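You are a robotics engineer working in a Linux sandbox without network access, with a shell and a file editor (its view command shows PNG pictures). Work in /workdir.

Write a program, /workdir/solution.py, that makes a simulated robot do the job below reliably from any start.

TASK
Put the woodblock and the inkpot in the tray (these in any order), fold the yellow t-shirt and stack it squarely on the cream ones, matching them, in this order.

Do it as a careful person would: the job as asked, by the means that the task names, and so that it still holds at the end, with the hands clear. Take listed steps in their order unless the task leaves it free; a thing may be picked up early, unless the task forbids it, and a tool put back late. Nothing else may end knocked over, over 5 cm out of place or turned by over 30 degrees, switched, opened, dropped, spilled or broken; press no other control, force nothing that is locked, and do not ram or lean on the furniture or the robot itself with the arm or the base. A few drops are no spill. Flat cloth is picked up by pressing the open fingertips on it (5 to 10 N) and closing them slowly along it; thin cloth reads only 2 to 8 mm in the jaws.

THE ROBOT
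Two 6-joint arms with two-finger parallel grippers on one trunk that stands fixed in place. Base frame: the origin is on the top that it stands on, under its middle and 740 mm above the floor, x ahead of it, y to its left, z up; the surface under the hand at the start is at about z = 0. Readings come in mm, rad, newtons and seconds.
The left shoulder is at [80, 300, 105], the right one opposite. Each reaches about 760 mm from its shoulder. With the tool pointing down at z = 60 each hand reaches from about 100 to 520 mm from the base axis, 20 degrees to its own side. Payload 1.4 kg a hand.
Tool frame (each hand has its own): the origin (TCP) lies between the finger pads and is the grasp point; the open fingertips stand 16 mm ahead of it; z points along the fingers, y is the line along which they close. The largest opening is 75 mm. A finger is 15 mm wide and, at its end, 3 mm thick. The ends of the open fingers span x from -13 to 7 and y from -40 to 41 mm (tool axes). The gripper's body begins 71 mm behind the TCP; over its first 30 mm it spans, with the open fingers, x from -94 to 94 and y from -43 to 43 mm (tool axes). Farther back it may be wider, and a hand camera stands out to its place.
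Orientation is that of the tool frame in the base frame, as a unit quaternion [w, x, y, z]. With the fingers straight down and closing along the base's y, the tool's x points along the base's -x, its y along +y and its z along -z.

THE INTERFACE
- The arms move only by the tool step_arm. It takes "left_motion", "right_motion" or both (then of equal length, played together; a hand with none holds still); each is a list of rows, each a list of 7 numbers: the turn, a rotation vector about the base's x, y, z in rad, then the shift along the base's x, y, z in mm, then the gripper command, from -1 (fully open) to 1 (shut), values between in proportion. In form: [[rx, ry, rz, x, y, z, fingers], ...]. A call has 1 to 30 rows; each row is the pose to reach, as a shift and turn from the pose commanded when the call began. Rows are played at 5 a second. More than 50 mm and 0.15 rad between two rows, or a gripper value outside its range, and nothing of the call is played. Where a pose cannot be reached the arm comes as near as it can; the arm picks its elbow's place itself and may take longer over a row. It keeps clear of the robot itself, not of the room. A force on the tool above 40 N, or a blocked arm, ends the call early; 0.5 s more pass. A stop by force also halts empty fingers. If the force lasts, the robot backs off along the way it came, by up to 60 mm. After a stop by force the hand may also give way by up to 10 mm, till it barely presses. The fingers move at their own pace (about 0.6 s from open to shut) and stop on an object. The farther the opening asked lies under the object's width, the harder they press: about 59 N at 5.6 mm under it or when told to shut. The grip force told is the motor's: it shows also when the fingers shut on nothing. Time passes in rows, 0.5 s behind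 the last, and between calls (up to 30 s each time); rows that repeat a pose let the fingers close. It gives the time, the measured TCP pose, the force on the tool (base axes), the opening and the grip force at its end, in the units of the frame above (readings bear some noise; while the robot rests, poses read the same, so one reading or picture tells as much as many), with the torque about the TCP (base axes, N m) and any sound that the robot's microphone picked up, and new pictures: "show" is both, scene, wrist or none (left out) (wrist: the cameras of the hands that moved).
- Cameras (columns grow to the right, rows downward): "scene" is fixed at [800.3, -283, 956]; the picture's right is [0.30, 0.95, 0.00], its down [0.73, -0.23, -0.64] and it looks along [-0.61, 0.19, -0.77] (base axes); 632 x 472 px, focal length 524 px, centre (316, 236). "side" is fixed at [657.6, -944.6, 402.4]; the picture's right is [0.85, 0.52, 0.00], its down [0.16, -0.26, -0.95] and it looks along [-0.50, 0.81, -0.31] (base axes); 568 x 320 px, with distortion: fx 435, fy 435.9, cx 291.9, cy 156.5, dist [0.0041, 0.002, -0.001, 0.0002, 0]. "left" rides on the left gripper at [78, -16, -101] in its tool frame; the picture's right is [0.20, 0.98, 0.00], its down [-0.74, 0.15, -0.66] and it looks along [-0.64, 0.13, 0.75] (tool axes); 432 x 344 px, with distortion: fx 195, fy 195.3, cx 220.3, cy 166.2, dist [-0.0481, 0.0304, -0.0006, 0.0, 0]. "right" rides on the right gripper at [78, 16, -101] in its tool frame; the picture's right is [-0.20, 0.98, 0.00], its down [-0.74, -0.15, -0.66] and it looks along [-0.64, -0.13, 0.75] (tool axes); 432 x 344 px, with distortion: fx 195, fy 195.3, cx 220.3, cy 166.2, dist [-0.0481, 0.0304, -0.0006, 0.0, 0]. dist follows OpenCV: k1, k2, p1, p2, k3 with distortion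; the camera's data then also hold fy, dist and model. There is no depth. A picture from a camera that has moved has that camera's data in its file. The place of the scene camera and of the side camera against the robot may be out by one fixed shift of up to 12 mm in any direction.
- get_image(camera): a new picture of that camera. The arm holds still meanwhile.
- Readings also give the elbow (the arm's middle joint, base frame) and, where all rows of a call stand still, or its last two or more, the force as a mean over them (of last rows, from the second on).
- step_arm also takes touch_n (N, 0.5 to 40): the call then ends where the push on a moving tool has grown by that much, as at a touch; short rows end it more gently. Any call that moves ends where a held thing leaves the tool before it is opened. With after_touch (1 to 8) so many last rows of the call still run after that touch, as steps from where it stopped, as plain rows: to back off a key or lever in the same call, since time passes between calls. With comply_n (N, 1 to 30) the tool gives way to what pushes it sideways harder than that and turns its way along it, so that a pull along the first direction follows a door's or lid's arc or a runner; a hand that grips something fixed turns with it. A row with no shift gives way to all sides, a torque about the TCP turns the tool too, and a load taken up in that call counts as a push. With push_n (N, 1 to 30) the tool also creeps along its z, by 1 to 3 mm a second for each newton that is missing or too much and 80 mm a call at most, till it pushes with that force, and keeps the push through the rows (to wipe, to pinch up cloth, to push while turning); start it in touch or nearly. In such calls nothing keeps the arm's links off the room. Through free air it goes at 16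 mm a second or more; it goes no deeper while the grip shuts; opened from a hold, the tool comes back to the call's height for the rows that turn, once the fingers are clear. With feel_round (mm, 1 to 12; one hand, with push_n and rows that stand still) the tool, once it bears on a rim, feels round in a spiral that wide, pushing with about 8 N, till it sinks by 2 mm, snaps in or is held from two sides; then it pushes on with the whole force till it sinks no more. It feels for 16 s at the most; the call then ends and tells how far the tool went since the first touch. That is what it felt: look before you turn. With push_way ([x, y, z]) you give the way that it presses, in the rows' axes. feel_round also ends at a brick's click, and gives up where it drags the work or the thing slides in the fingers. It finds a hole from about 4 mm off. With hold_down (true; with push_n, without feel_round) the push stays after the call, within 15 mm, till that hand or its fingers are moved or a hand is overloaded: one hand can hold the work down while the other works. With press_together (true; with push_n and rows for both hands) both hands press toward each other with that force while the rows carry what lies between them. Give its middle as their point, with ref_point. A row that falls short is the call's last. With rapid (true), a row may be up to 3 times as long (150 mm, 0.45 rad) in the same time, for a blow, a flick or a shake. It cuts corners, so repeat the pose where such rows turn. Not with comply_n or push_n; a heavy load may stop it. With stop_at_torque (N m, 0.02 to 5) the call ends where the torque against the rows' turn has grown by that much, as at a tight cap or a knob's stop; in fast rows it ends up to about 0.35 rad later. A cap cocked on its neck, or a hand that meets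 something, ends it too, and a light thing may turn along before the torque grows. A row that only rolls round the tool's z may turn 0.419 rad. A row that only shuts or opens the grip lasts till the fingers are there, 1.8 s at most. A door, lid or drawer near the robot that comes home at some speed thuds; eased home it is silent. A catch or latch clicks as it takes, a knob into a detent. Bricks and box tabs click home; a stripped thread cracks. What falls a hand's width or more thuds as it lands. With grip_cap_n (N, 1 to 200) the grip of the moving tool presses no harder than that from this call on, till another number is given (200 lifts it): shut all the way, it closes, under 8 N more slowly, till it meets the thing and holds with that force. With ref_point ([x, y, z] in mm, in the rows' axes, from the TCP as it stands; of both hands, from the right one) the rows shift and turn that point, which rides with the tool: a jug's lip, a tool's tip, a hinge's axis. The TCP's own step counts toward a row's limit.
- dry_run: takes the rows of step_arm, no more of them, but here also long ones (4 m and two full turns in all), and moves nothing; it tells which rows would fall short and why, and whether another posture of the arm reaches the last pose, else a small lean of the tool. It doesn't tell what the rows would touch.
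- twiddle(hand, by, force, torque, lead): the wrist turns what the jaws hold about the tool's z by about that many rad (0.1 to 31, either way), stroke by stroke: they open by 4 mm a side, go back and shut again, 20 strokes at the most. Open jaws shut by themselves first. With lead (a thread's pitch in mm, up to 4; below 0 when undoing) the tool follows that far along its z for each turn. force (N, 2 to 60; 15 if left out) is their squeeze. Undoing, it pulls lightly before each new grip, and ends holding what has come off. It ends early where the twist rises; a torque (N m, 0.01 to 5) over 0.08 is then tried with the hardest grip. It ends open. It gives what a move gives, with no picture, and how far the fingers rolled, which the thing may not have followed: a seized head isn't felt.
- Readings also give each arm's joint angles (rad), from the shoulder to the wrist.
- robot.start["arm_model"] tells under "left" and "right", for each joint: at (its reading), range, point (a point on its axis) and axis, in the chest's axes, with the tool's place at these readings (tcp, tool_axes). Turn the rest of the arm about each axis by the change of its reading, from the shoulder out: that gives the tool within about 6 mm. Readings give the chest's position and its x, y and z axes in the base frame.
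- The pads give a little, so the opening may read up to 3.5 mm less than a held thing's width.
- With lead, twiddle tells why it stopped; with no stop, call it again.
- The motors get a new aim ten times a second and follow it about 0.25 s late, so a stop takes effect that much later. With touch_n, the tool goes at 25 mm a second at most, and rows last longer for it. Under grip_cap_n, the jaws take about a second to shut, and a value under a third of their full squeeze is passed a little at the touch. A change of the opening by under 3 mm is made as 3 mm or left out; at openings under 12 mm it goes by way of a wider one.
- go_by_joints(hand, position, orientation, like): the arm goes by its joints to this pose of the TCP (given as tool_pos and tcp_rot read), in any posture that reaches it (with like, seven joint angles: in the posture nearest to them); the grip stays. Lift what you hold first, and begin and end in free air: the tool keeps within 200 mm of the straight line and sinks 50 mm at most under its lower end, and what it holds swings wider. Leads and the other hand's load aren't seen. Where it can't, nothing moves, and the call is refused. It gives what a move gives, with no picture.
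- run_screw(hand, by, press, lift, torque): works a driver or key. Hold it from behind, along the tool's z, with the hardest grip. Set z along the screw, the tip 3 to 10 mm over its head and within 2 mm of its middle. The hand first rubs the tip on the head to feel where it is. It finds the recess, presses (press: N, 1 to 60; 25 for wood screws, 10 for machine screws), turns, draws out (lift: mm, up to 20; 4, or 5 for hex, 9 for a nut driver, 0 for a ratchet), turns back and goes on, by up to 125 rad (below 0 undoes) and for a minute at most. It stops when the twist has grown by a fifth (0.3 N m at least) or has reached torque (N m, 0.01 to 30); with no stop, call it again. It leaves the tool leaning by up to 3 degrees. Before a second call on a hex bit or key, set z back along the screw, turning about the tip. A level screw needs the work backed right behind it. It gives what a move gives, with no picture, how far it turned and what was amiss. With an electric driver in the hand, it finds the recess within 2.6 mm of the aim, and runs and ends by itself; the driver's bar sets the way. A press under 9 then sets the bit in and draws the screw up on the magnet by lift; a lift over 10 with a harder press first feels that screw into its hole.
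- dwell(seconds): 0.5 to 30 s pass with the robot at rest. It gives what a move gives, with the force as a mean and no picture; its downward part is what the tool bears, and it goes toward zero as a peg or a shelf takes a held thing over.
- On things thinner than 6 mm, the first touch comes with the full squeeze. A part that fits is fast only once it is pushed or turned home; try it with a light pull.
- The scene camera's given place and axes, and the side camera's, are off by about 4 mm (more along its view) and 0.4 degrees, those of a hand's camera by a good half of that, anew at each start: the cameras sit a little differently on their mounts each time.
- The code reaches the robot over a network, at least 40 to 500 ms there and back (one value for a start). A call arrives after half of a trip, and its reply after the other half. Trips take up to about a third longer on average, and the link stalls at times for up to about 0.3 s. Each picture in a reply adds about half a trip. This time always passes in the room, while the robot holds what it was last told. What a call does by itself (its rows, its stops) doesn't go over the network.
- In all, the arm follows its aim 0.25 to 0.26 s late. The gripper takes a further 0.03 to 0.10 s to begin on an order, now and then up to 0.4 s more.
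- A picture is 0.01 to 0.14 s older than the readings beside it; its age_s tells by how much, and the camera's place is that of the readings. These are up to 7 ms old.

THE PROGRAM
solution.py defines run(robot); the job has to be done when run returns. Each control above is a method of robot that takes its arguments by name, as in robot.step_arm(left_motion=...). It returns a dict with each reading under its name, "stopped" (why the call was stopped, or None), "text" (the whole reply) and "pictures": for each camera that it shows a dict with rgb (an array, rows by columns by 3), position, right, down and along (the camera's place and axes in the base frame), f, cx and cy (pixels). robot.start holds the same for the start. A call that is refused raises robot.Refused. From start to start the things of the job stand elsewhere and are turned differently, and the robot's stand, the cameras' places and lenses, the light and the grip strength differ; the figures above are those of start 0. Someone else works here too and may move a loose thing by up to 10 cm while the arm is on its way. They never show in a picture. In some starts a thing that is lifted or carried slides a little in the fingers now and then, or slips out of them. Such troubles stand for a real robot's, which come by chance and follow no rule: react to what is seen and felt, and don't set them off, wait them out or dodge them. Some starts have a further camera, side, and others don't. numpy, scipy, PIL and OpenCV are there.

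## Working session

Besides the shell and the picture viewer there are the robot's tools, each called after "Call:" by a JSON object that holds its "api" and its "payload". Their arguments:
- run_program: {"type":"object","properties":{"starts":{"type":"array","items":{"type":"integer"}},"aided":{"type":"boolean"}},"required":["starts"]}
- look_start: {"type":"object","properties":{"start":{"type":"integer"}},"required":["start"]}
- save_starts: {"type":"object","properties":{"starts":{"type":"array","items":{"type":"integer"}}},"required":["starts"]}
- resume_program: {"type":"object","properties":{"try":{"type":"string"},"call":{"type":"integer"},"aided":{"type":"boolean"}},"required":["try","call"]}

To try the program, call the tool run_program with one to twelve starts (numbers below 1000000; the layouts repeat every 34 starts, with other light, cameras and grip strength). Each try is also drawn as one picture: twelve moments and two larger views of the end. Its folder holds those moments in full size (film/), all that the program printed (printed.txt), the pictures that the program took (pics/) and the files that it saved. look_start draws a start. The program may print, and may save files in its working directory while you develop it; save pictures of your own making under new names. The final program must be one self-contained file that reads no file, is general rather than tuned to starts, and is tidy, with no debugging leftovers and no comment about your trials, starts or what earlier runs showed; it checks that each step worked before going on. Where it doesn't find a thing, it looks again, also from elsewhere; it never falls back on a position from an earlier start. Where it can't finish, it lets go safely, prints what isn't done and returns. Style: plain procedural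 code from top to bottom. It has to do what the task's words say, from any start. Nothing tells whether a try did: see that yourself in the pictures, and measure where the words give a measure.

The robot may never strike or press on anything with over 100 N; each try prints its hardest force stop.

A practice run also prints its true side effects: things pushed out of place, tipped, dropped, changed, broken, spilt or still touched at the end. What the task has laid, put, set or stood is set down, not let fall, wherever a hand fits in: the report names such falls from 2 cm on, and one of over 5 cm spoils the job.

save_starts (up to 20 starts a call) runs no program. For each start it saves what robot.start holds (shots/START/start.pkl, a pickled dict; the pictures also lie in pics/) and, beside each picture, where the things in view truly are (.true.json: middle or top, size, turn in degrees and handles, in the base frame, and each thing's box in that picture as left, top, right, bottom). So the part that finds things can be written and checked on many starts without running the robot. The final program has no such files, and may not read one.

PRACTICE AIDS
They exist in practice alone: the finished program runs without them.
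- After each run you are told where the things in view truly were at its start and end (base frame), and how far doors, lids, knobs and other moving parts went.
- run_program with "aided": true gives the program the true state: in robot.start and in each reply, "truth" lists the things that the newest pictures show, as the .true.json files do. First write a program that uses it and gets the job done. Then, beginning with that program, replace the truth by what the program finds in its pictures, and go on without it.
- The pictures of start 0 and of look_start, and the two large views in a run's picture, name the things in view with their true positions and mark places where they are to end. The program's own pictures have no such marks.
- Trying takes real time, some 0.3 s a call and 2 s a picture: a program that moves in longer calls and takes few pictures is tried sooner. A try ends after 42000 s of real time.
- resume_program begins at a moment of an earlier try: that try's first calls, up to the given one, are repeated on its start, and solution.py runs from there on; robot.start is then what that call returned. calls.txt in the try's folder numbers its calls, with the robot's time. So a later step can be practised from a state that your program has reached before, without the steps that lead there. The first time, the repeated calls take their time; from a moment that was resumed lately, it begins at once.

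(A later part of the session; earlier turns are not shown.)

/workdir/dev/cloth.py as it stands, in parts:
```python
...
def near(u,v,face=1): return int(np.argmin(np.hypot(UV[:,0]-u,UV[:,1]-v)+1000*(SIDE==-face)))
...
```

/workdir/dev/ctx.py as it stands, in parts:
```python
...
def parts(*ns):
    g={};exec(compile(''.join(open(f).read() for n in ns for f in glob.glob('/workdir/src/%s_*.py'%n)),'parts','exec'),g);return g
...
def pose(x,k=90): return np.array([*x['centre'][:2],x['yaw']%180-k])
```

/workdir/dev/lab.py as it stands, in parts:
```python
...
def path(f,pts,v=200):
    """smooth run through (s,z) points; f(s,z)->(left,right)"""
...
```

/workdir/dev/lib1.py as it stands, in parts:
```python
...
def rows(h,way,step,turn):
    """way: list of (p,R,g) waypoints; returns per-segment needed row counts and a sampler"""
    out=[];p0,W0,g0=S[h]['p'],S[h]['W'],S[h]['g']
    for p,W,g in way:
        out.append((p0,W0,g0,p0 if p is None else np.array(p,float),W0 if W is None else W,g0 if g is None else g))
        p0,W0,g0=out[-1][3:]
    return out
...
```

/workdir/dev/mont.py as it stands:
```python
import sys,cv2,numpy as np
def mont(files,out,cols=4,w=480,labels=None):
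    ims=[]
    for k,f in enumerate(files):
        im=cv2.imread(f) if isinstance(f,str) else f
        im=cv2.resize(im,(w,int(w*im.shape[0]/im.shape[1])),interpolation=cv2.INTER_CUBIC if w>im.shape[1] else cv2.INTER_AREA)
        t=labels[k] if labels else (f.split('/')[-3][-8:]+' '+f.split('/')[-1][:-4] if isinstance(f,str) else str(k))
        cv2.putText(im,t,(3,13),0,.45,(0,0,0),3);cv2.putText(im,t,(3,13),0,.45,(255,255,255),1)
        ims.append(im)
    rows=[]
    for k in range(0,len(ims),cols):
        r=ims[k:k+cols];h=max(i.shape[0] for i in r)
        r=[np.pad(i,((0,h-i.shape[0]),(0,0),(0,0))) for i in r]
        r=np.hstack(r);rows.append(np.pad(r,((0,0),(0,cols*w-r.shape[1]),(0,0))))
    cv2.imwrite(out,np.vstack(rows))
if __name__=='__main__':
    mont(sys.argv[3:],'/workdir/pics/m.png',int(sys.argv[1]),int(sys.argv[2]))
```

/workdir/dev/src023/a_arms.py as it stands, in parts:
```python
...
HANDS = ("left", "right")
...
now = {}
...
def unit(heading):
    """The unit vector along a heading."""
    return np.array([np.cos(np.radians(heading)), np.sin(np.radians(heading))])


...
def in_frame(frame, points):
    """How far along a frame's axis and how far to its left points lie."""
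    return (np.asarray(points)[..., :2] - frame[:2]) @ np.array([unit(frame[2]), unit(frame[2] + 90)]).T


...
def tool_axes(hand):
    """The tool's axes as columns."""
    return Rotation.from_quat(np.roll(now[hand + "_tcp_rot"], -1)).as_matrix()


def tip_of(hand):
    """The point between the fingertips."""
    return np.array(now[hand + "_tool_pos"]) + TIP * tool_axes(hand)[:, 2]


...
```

View /workdir/pics/m1.png

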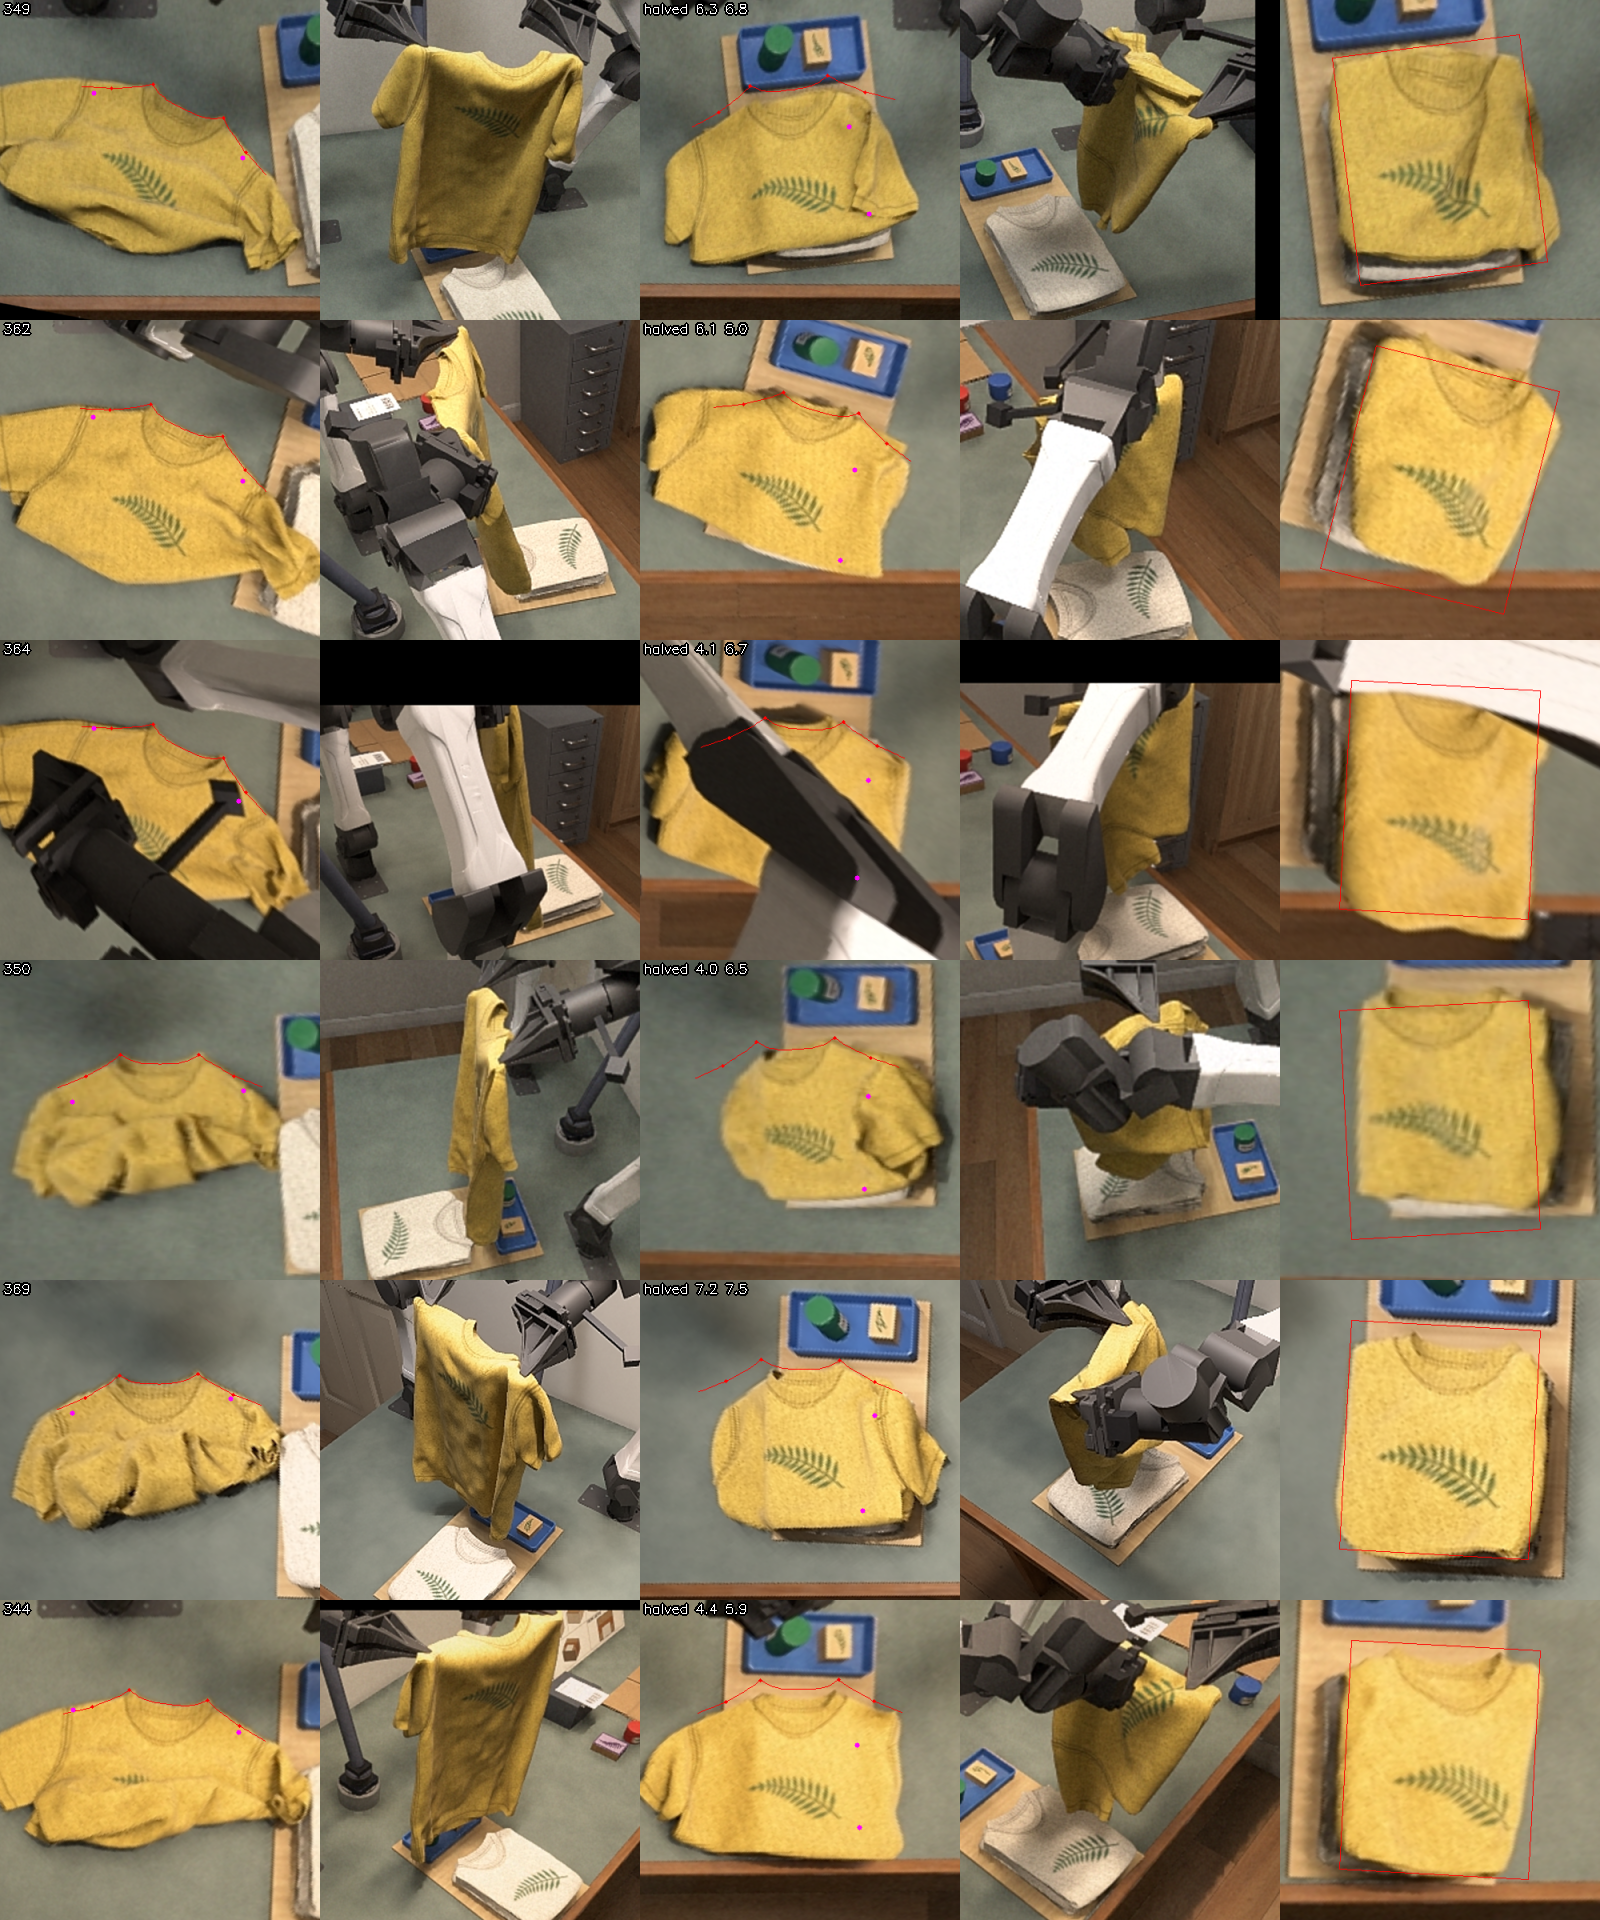

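View /workdir/pics/m.png

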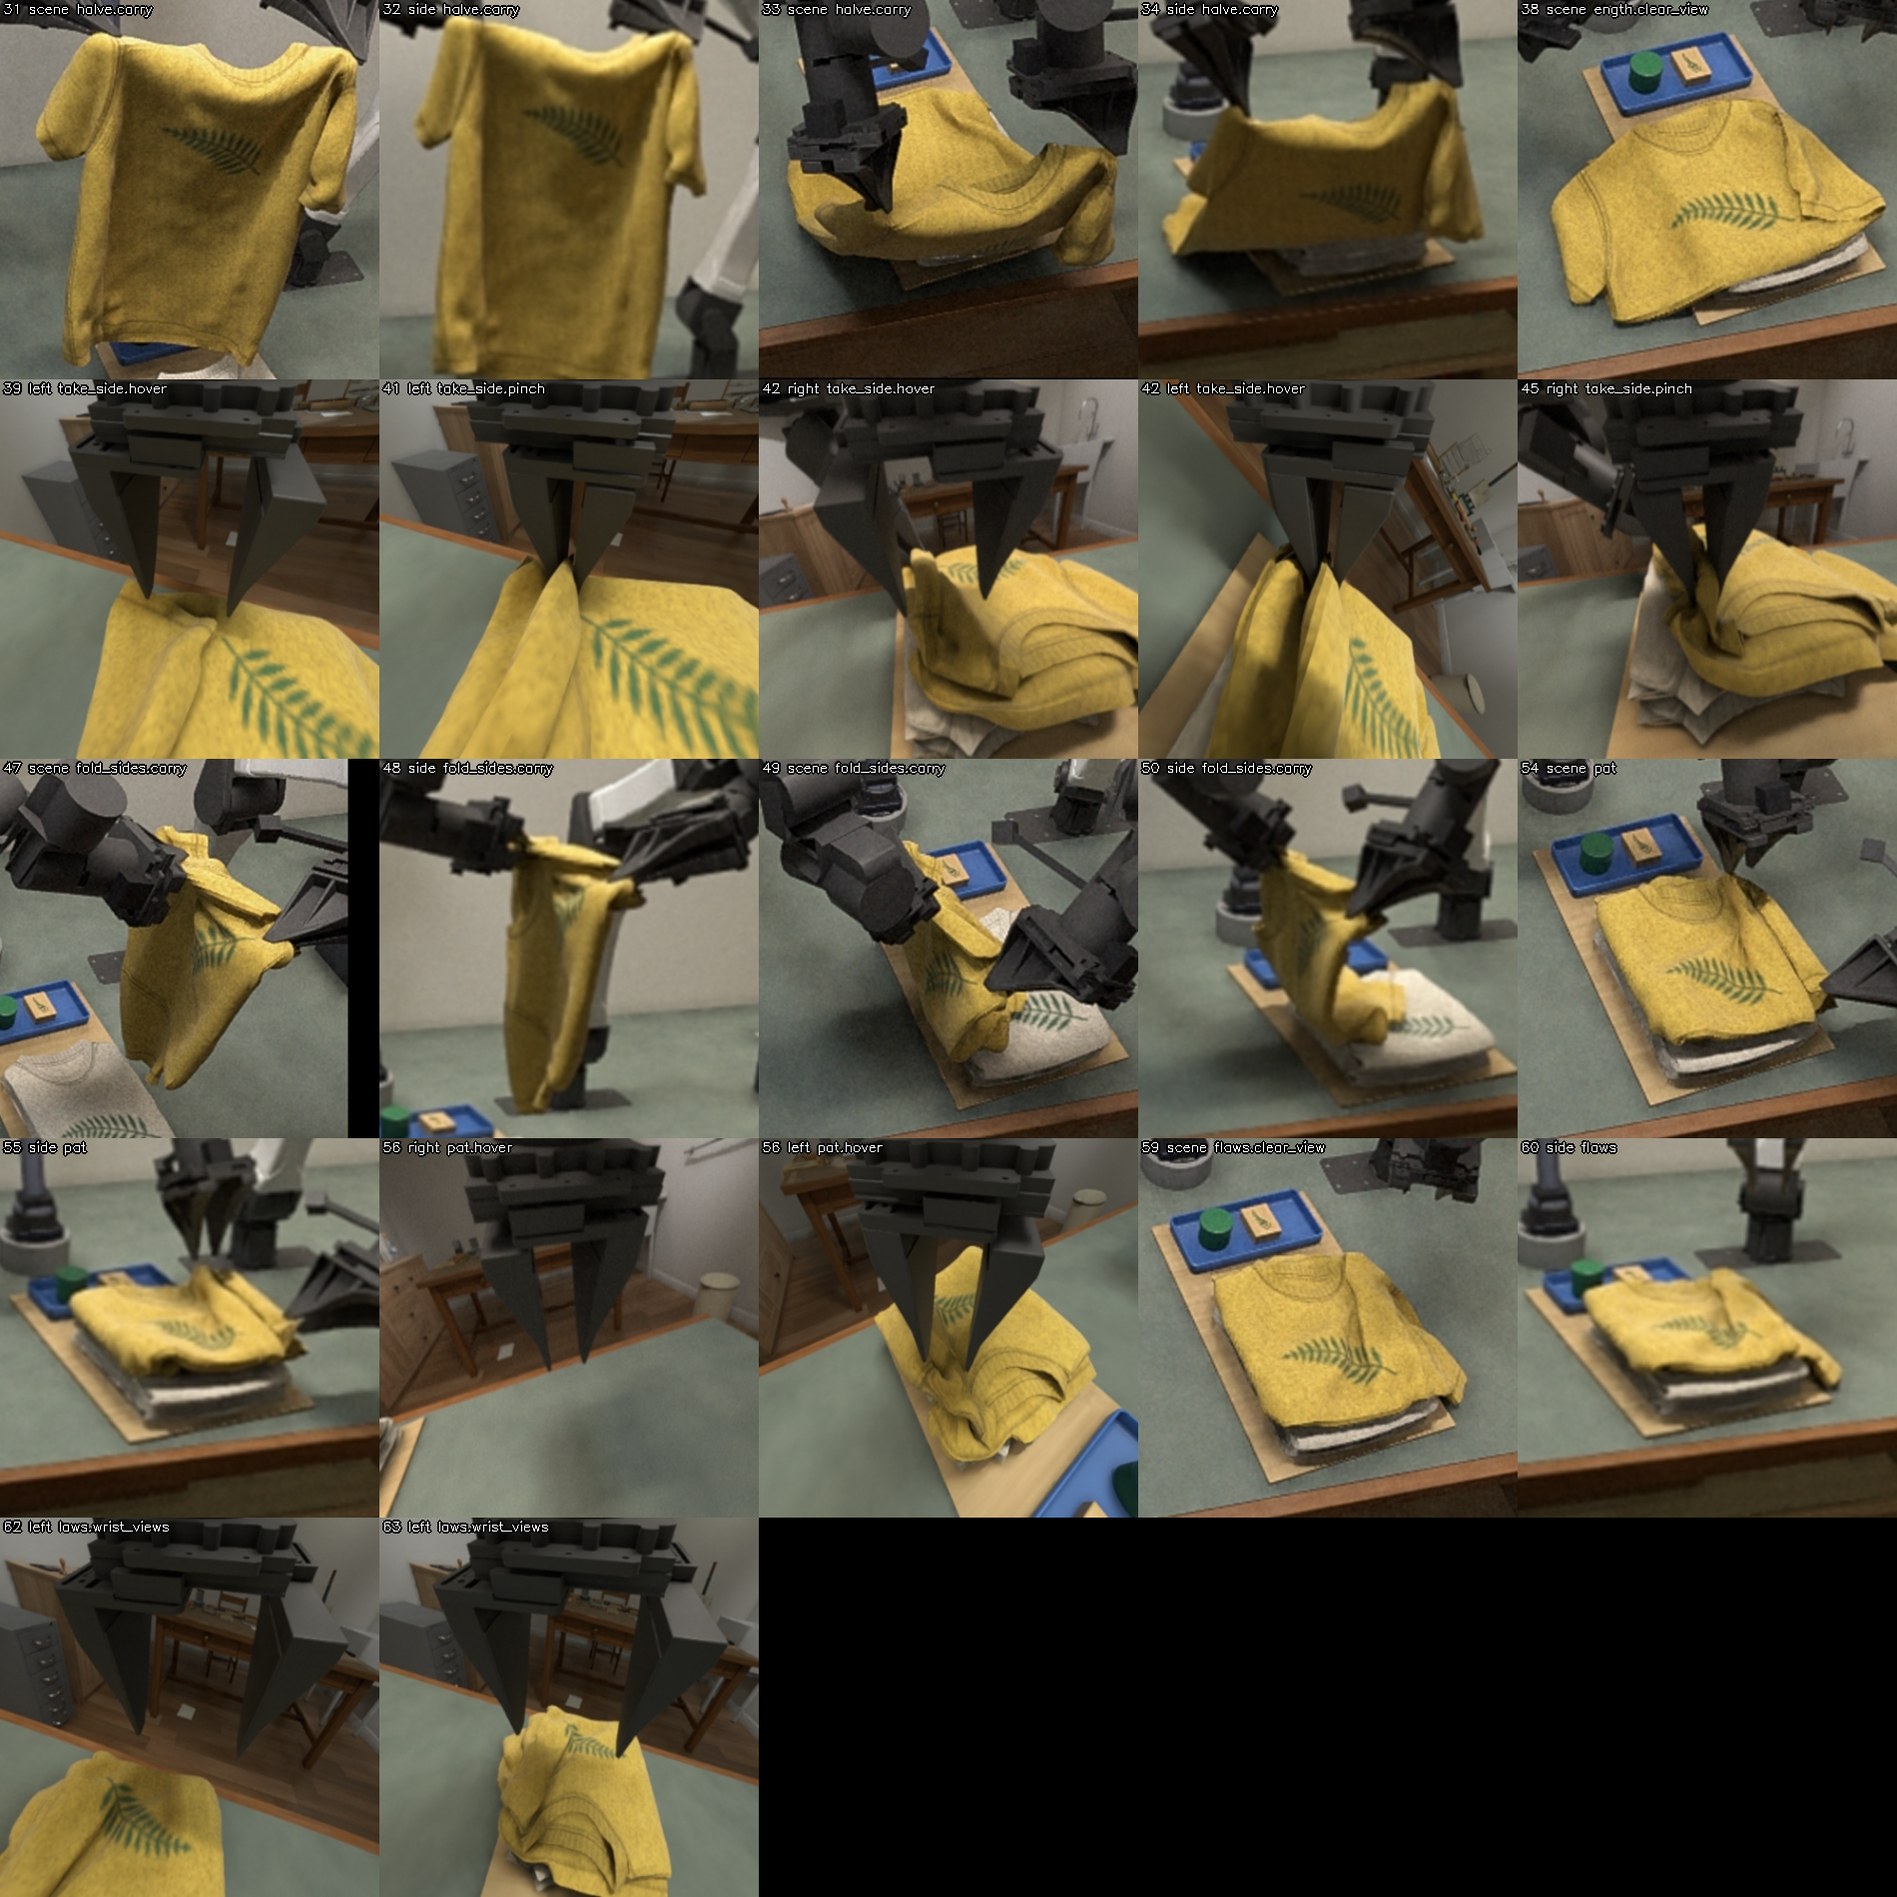

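```bash
cd /workdir && cat > dev/t58.py <<'E'
"""where the left sleeve lies in the halved shirt, against the left hand's attitude"""
import sys;sys.path.insert(0,'/workdir/dev')
from ctx import *
np.set_printoptions(precision=0,suppress=True,linewidth=220,legacy='1.25')
g=parts('a','b','c','e');globals().update({k:v for k,v in g.items() if k[0]!='_'});rows=[]
for d in sorted(x for r in sys.argv[1:] for x in glob.glob('/workdir/runs/0%s_start*'%r)):
    run=int(d.split('/')[-1][:3]);i=int(d.split('start')[-1]);L=util.log(run,i)
    def tips(n):
        for e in L[:n+1]: now.update({k:v for k,v in e['r'].items() if k!='cams'})
        return {h:tip_of(h) for h in HANDS}
    H=[n for n,e in enumerate(L) if e['tag']=='halve.carry' and 'left_tool_pos' in e['r'] and 'left_motion' in e['args']]
    def pile(n): return pose([x for e in L[:n+1] for x in e['r'].get('truth') or [] if x['name'].startswith('folded') and x['centre'][2]>30][-1])
    P=pile(H[-1]);out=[];ys=[n for n in H if util.yel(L[n])]
    for n in ys[:2]:
        t=tips(n);A=tool_axes('left');y=util.yel(L[n]);oc=np.array(y['own_corners']);c=np.append(in_frame(P,oc[2])-in_frame(P,t['left']),oc[2,2]-t['left'][2])
        x=A[:,0]*np.sign(A[:2,0]@unit(P[2]+90));out+=[np.degrees(np.arcsin(A[:2,2]@unit(P[2]+90))),np.degrees(np.arcsin([x[:2]@unit(P[2]),x[2]])),c]
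    k=[n for n,e in enumerate(L) if n>H[-1] and e['tag'].startswith(('halved_length','take_side')) and util.yel(e)][0];y=util.yel(L[k]);P2=pile(k);oc=in_frame(P2,y['own_corners'])-in_frame(P2,y['neck'])
    s=[n for n,e in enumerate(L) if e['tag']=='take_shoulders.pinch' and e['args'].get('push_n')][-1];t=tips(s);y0=[util.yel(e) for e in L[:s+1] if util.yel(e)][-1]
    rows.append((oc[2,1],i,i%34,'C',np.append(oc[2],y['own_corners'][2][2]),'hold',int(np.linalg.norm(t['left'][:2]-y0['neck'][:2])),*[np.round(o) for o in out]))
for r in sorted(rows,key=lambda r:r[0]): print(*r[1:])
E
python3 dev/t58.py 20 21 22 23
```

```text
349 9 C [150.  56.  79.] hold 97 -31.0 [ 26. -21.] [  46.  -41. -128.] -5.0 [10.  0.] [  26.  -30. -147.]
281 9 C [-1. 70. 55.] hold 26 -23.0 [ 18. -21.] [ -45.    8. -141.] -5.0 [ 3. -5.] [ -64.   11. -121.]
334 28 C [108. 105.  54.] hold 115 -10.0 [ 9. -4.] [ -28.   57. -105.] -4.0 [6. 1.] [ -49.   41. -100.]
292 20 C [139. 106.  67.] hold 110 -23.0 [ 20. -11.] [ 50.   3. -94.] -5.0 [11.  4.] [  46.    2. -100.]
328 22 C [120. 124.  62.] hold 106 -8.0 [9. 1.] [-45.  25. -91.] -6.0 [ 8. -0.] [-37.  15. -96.]
347 7 C [111. 129.  44.] hold 96 -13.0 [12. -7.] [ -11.   55. -128.] -4.0 [6. 0.] [ -52.   55. -116.]
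359 19 C [119. 132.  53.] hold 119 -16.0 [16. -4.] [  -4.   62. -100.] -5.0 [12.  5.] [-55.  32. -95.]
327 21 C [116. 136.  71.] hold 95 -34.0 [ 26. -27.] [   9.   49. -127.] -5.0 [ 6. -1.] [ -14.   57. -112.]
338 32 C [109. 146.  66.] hold 101 -10.0 [ 9. -3.] [ -26.   41. -123.] -6.0 [ 7. -0.] [ -38.   42. -121.]
278 6 C [110. 146.  53.] hold 113 -8.0 [ 9. -0.] [ -33.   36. -106.] -2.0 [7. 5.] [ -45.   33. -101.]
310 4 C [130. 153.  12.] hold 113 -11.0 [11.  0.] [  22.   25. -121.] -4.0 [10.  5.] [  28.   25. -120.]
344 4 C [ 99. 155.  12.] hold 103 -10.0 [ 9. -3.] [ -29.   53. -106.] -4.0 [6. 0.] [ -34.   42. -105.]
318 12 C [105. 156.   4.] hold 98 -20.0 [ 16. -14.] [  26.   40. -114.] -5.0 [ 7. -1.] [  15.   45. -112.]
323 17 C [104. 158.  12.] hold 113 -26.0 [ 21. -17.] [   3.   29. -119.] -6.0 [ 8. -0.] [  -3.   48. -113.]
324 18 C [112. 162.   7.] hold 107 -30.0 [ 25. -17.] [   6.   45. -127.] -6.0 [11.  0.] [  -3.   49. -117.]
320 14 C [130. 163.   8.] hold 97 -7.0 [7. 0.] [  -5.   56. -120.] -4.0 [6. 0.] [  -5.   58. -120.]
350 10 C [124. 164.  15.] hold 119 -4.0 [7. 8.] [  17.   34. -100.] -1.0 [9. 5.] [  26.   36. -108.]
313 7 C [111. 164.   1.] hold 92 -17.0 [ 14. -10.] [  22.   45. -131.] -4.0 [ 5. -0.] [  23.   57. -123.]
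330 24 C [ 70. 166.  10.] hold 104 -15.0 [13. -7.] [-30.  67. -97.] -6.0 [8. 0.] [-15.  70. -84.]
309 3 C [106. 167.   8.] hold 99 -16.0 [ 13. -11.] [   4.   45. -120.] -10.0 [ 9. -4.] [ -10.   60. -116.]
336 30 C [ 98. 168.   1.] hold 102 -13.0 [11. -7.] [  18.   65. -116.] -5.0 [ 7. -0.] [  18.   60. -114.]
288 16 C [133. 168.  24.] hold 127 -14.0 [12. -7.] [  14.    6. -105.] -5.0 [7. 0.] [  21.   18. -105.]
353 13 C [102. 169.  15.] hold 117 -17.0 [ 14. -11.] [ -4.  66. -95.] -3.0 [6. 0.] [-37.  54. -91.]
369 29 C [ 84. 170.   1.] hold 95 -14.0 [13. -3.] [  10.   59. -126.] -4.0 [9. 5.] [  -6.   58. -122.]
298 26 C [126. 170.  13.] hold 117 -8.0 [8. 0.] [  16.   20. -112.] -1.0 [6. 5.] [  17.   38. -113.]
364 24 C [106. 172.  11.] hold 110 -14.0 [13. -7.] [   6.   35. -106.] -5.0 [ 7. -0.] [  15.   32. -100.]
371 31 C [110. 172.   1.] hold 105 -38.0 [ 30. -28.] [  40.   44. -123.] -5.0 [9. 0.] [  11.   64. -110.]
331 25 C [117. 174.  30.] hold 121 -22.0 [ 17. -18.] [  -2.   37. -107.] -6.0 [ 5. -4.] [ -2.  52. -97.]
273 1 C [104. 178.   7.] hold 102 -22.0 [ 17. -16.] [ -23.   54. -123.] -4.0 [7. 1.] [   9.   43. -110.]
337 31 C [ 86. 178.   7.] hold 117 -36.0 [ 28. -28.] [  29.   61. -102.] -4.0 [ 7. -0.] [-44.  67. -85.]
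329 23 C [117. 178.   2.] hold 113 -10.0 [10. -3.] [   9.   48. -111.] -6.0 [7. 0.] [  14.   59. -106.]
282 10 C [103. 178.  10.] hold 120 -4.0 [6. 7.] [ 21.  27. -89.] 1.0 [8. 7.] [ 25.  19. -99.]
280 8 C [103. 184.   8.] hold 102 -7.0 [10. 11.] [  24.   45. -102.] -5.0 [15.  9.] [  20.   33. -103.]
351 11 C [127. 184.   4.] hold 93 -21.0 [ 18. -11.] [  18.   74. -111.] -6.0 [9. 1.] [  31.   69. -116.]
321 15 C [100. 185.   1.] hold 113 -27.0 [ 22. -18.] [ -17.   44. -125.] -6.0 [9. 0.] [ -47.   50. -109.]
362 22 C [105. 187.   5.] hold 112 -4.0 [6. 4.] [  22.   22. -108.] -1.0 [6. 5.] [  25.   15. -111.]
301 29 C [ 62. 187.   8.] hold 113 -22.0 [ 18. -12.] [   9.   61. -104.] -3.0 [9. 5.] [ 20.  42. -94.]
315 9 C [ 55. 188.  12.] hold 110 -30.0 [ 25. -18.] [ 12.  42. -83.] -7.0 [12.  0.] [ 21.  25. -68.]
361 21 C [ 89. 189.   5.] hold 109 -31.0 [ 24. -30.] [  36.   -5. -114.] -8.0 [ 2. -9.] [  45.   28. -110.]
333 27 C [ 93. 189.   6.] hold 107 -17.0 [ 13. -15.] [  11.   61. -102.] -7.0 [ 6. -4.] [ 25.  60. -94.]
311 5 C [100. 192.   1.] hold 108 -17.0 [ 13. -14.] [ -19.   39. -123.] -6.0 [ 4. -4.] [ -26.   54. -112.]
339 33 C [113. 193.   8.] hold 116 -10.0 [10.  0.] [  24.    9. -111.] -3.0 [8. 4.] [  35.   13. -110.]
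291 19 C [111. 193.   2.] hold 109 -14.0 [12. -7.] [  11.   41. -114.] -4.0 [6. 0.] [  15.   36. -110.]
319 13 C [101. 194.   2.] hold 116 -18.0 [ 15. -11.] [  25.   50. -104.] -4.0 [6. 1.] [ 25.  49. -97.]
274 2 C [ 77. 195.   1.] hold 112 -14.0 [13. -6.] [  16.   47. -101.] -5.0 [ 7. -0.] [ -5.  70. -90.]
367 27 C [100. 195.  11.] hold 118 -18.0 [ 14. -15.] [  22.   34. -100.] -7.0 [ 6. -4.] [ 23.  47. -95.]
306 0 C [ 84. 204.   6.] hold 110 -16.0 [ 13. -13.] [ 28.  -2. -88.] -2.0 [ 2. -1.] [  6.   2. -92.]
283 11 C [ 88. 218.   9.] hold 105 -23.0 [ 19. -13.] [ 42.  39. -98.] -10.0 [ 9. -5.] [  26.   46. -104.]
```

```bash
cd /workdir && python3 - <<'E'
import sys;sys.path.insert(0,'dev')
from ctx import *
np.set_printoptions(precision=0,suppress=True,linewidth=220,legacy='1.25')
g=parts('a','b');globals().update({k:v for k,v in g.items() if k[0]!='_'})
for i in (347,351,353,359,367,371,362,364,350,369,344):
    L=util.log(23,i);k=[n for n,e in enumerate(L) if e['tag'].startswith('flaws') and util.yel(e)][0];y=util.yel(L[k])
    T=[x for e in L[:k+1] for x in e['r'].get('truth') or [] if x['name'].startswith('folded') and x['centre'][2]>30][-1]
    if i==347: print(y,T)
    print(i,in_frame(pose(T),y['corners']).ravel(),np.array(y['corners'])[:,2],y.get('size'),in_frame(pose(T),y['centre']),in_frame(pose(T),y['neck']))
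E
cat dev/fin.py; python3 dev/fin.py 23 362 367 364 347
```

```text
{'name': 'yellow t-shirt', 'centre': [410.0, 38.0, 59.0], 'corners': [[511.0, 121.0, 59.0], [303.0, 132.0, 51.0], [279.0, -44.0, 52.0], [496.0, -46.0, 48.0]], 'top_z': 95.0, 'own_corners': [[349.0, 39.0, 53.0], [359.0, 100.0, 59.0], [394.0, 28.0, 65.0], [388.0, 81.0, 49.0]], 'lies_open': 0.3, 'neck': [285.0, 45.0, 49.0]} {'name': 'folded cream t-shirt', 'centre': [394.0, 28.0, 37.0], 'size': [189.0, 229.0, 21.0], 'yaw': 88.0, 'tilt': 0, 'foot_top_z': [27.0, 48.0]}
347 [ 114.   97.  -95.  101. -112.  -76.  105.  -70.] [59. 51. 52. 48.] None [16. 11.] [-110.   13.]
351 [ 117.  -76.  120.   73.  -92.   97. -116.  -76.] [72. 65. 54. 53.] None [18.  2.] [-108.   21.]
353 [ 104.   84. -102.   97. -104.  -82.   87.  -90.] [55. 61. 54. 65.] None [ 7. -4.] [-113.   13.]
359 [ 110.   74.  -89.   97. -116.  -78.  106.  -89.] [68. 41. 51. 78.] None [12. -5.] [-110.   16.]
367 [ 114.   69.  -89.   93. -115.  -70.  118.  -69.] [54. 50. 52. 78.] None [24. -1.] [-107.   10.]
371 [  85.  -86.  110.   86.  -85.   97. -108.  -68.] [49. 69. 63. 49.] None [9. 3.] [-101.    7.]
362 [  97.   53. -117.   66. -116.  -84.   86.  -75.] [73. 49. 58. 74.] None [-1. -3.] [-112.   11.]
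364 [ 121.   74. -104.   84. -117.  -72.  108.  -83.] [63. 56. 56. 69.] None [16. -3.] [-111.    5.]
350 [  85.  -73.  105.   82.  -99.   97. -115.  -83.] [68. 52. 51. 51.] None [-2.  9.] [-115.   -5.]
369 [ 114.   91.  -92.   90. -101.  -79.  113.  -78.] [67. 62. 54. 66.] None [14.  3.] [-97.  16.]
344 [109.  67. -99.  87. -90. -93.  98. -88.] [58. 65. 53. 63.] None [ 9. -6.] [-102.   11.]
"""fin.py run ids(:k): scene crop, side crop, two wrist views of the finished stack"""
import sys;sys.path.insert(0,'/workdir/dev')
from ctx import *
run=int(sys.argv[1]);ims=[];labs=[]
for spec in sys.argv[2:]:
    i,k=map(int,(spec+':0').split(':')[:2]);L=util.log(run,i)
    ends=[n for n,e in enumerate(L) if any(x[0]=='end' for x in e.get('notes',[]))];n=ends[k]
    P=[*[x for e in L[:n+1] for x in e['r'].get('truth') or [] if x['name'].startswith('folded') and x['centre'][2]>30][-1]['centre'][:2],55]
    sc=max(m for m in range(n+1) if 'scene' in L[m]['r']['cams']);ims.append(util.crop(pic(run,i,L,sc,'scene'),P,360,400));labs.append('%d'%i)
    if 'side' in L[n]['r']['cams']: ims.append(util.crop(pic(run,i,L,n,'side'),P,360,400))
    else: ims.append(np.zeros((400,400,3),np.uint8))
    labs.append('')
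    for m in [m for m in range(n+1,len(L)) if 'left' in L[m]['r']['cams']][:2]:
        ims.append(pic(run,i,L,m,'left')['rgb'][...,::-1].copy());labs.append(L[m]['tag'])
mont(ims,'/workdir/pics/m.png',4,400,labs)
```

View /workdir/pics/m.png

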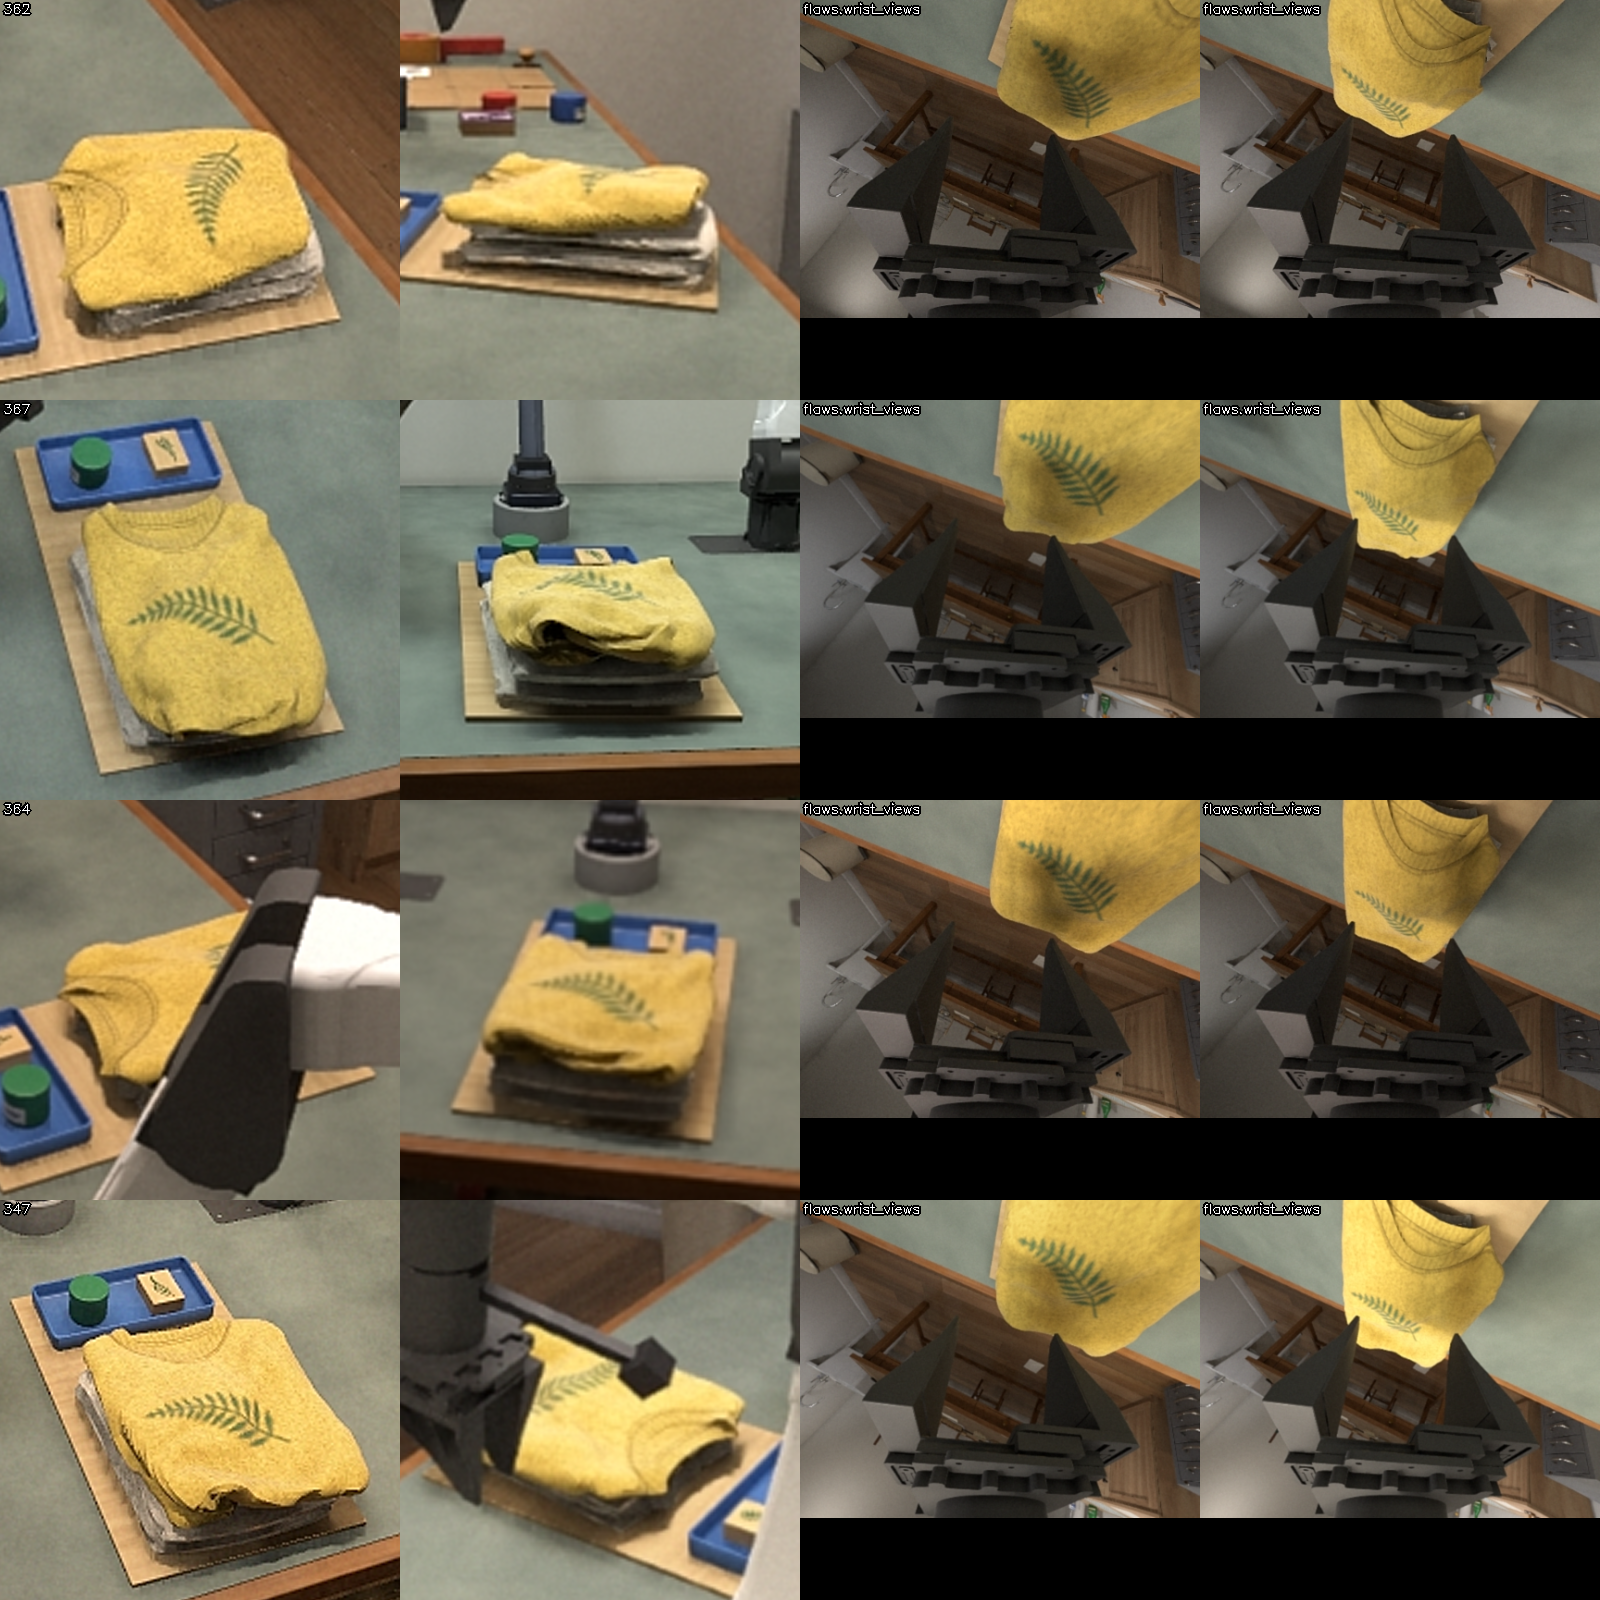

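```bash
cd /workdir && cat > dev/t59.py <<'E'
"""where the collar ends up across the packet"""
import sys;sys.path.insert(0,'/workdir/dev')
from ctx import *
np.set_printoptions(precision=0,suppress=True,linewidth=220,legacy='1.25')
g=parts('a','b','c','e');globals().update({k:v for k,v in g.items() if k[0]!='_'});rows=[]
for d in sorted(x for r in sys.argv[1:] for x in glob.glob('/workdir/runs/0%s_start*'%r)):
    run=int(d.split('/')[-1][:3]);i=int(d.split('start')[-1]);L=util.log(run,i);N=lambda k:[x for e in L for x in e.get('notes',[]) if x[0]==k]
    def tips(n):
        for e in L[:n+1]: now.update({k:v for k,v in e['r'].items() if k!='cams'})
        return {h:tip_of(h) for h in HANDS}
    def pile(n): return pose([x for e in L[:n+1] for x in e['r'].get('truth') or [] if x['name'].startswith('folded') and x['centre'][2]>30][-1])
    H=[n for n,e in enumerate(L) if e['tag']=='halve.carry' and 'left_tool_pos' in e['r']]
    k=[n for n,e in enumerate(L) if n>H[-1] and e['tag'].startswith(('halved_length','take_side')) and util.yel(e)][0];P=pile(k);nk=in_frame(P,util.yel(L[k])['neck']);col=N('lengths')[0][2]
    f=[n for n,e in enumerate(L) if e['tag']=='fold_sides.carry' and 'left_tool_pos' in e['r']];t=tips(f[0]-1);q=tips(f[-1]);S={x[1]:x[2] for x in N('sight')};E=N('end')[0];O=N('outline')[0]
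    dr=S['right'][1]-S['left'][1] if len(S)==2 else 0
    k=[n for n,e in enumerate(L) if e['tag'].startswith('flaws') and util.yel(e)][0];y=util.yel(L[k]);c=in_frame(pile(k),y['corners']);near=c[c[:,0]<0][:,1];far=c[c[:,0]>0][:,1]
    rows.append([run,i,dr,nk[1],in_frame(P,col)[1],in_frame(P,t['right'])[1],in_frame(P,t['left'])[1],in_frame(P,q['right'])[1],in_frame(P,q['left'])[1],E[3][1],near.min(),near.max(),far.min(),far.max(),in_frame(pile(k),y['centre'])[1],O[1][1],O[2][1],E[3][0],O[1][0],O[2][0]])
R=np.array(rows);print(*['%5s'%x for x in 'run i droop neck est pickR pickL endR endL NECK nearR nearL farR farL mid seenR seenL nAlng seen0 seen1'.split()])
for r in R[R[:,0]==R[-1,0]]: print(*['%5.0f'%x for x in r])
for run in np.unique(R[:,0]):
    Q=R[(R[:,0]==run)&~np.isin(R[:,1],(281,330,333,337,349))];print(*['%5.0f'%x for x in Q.mean(0)]);print(*['%5.0f'%x for x in Q.std(0)])
E
python3 dev/t59.py 20 21 22 23
```

```text
  run     i droop  neck   est pickR pickL  endR  endL  NECK nearR nearL  farR  farL   mid seenR seenL nAlng seen0 seen1
   23   344    -7   -37   -46    36    43    61    68    11   -93    87   -88    67    -6   -98    92  -102  -104   118
   23   347    26   -37   -43    69    46    95    74    13   -76   101   -70    97    11   -85   103  -110  -107   107
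   23   349    -4   -37   -51    23    36    58    63    21   -83    97   -93   145     9   -99   108   -92  -111   103
   23   350     0   -49   -30    64    50    78    76    -5   -83    97   -73    82     9   -87   101  -115  -118   100
   23   351    32   -35   -45    61    43    96    66    21   -76    97   -76    73     2   -95    96  -108  -113   120
   23   353    17   -47   -39    71    45    90    75    13   -82    97   -90    84    -4  -102    96  -113  -119   115
   23   359    19   -37   -32    74    47    94    73    16   -78    97   -89    74    -5  -106   104  -110  -112   120
   23   362   -11   -46   -41    27    40    60    68    11   -84    66   -75    53    -3   -92    93  -112  -115   104
   23   364     4   -45   -40    51    40    72    71     5   -72    84   -83    74    -3   -90    97  -111  -130   135
   23   367    33   -49   -44    68    35    97    64    10   -70    93   -69    69    -1   -85    93  -107  -111   124
   23   369     6   -40   -46    58    47    74    75    16   -79    90   -78    91     3   -99   101   -97  -103   115
   23   371    24   -42   -41    68    46    94    72     7   -68    97   -86    86     3   -97    95  -101  -113   105
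   20   285     1   -48   -40    49    43    69    67    -5   -83    84   -89    78    -6   -97    87   -98  -103   117
    0     9     9     4     8    14     7    10     7     9     8     6    13    11     7     7     7     9     6    10
   21   321     0   -44   -44    45    41    69    71     1   -81    88   -75    86     3   -89    95  -108  -110   109
    0     9    11     4     6    15     6     9     4     8    12     8     9    12     4     6     5    11     9     8
   22   328     2   -47   -47    41    36    66    67     1   -89    89   -88    84    -0   -93    98  -102  -111   115
    0    15     7     7     7     7     5     7     7    12     6     9    10     9     6     8     6    10     8     8
   23   358    13   -42   -41    59    44    83    71    11   -78    91   -80    77     1   -94    97  -108  -113   115
    0     9    15     5     5    14     4    14     4     7     7    10     7    12     5     7     4     5     7    10
```

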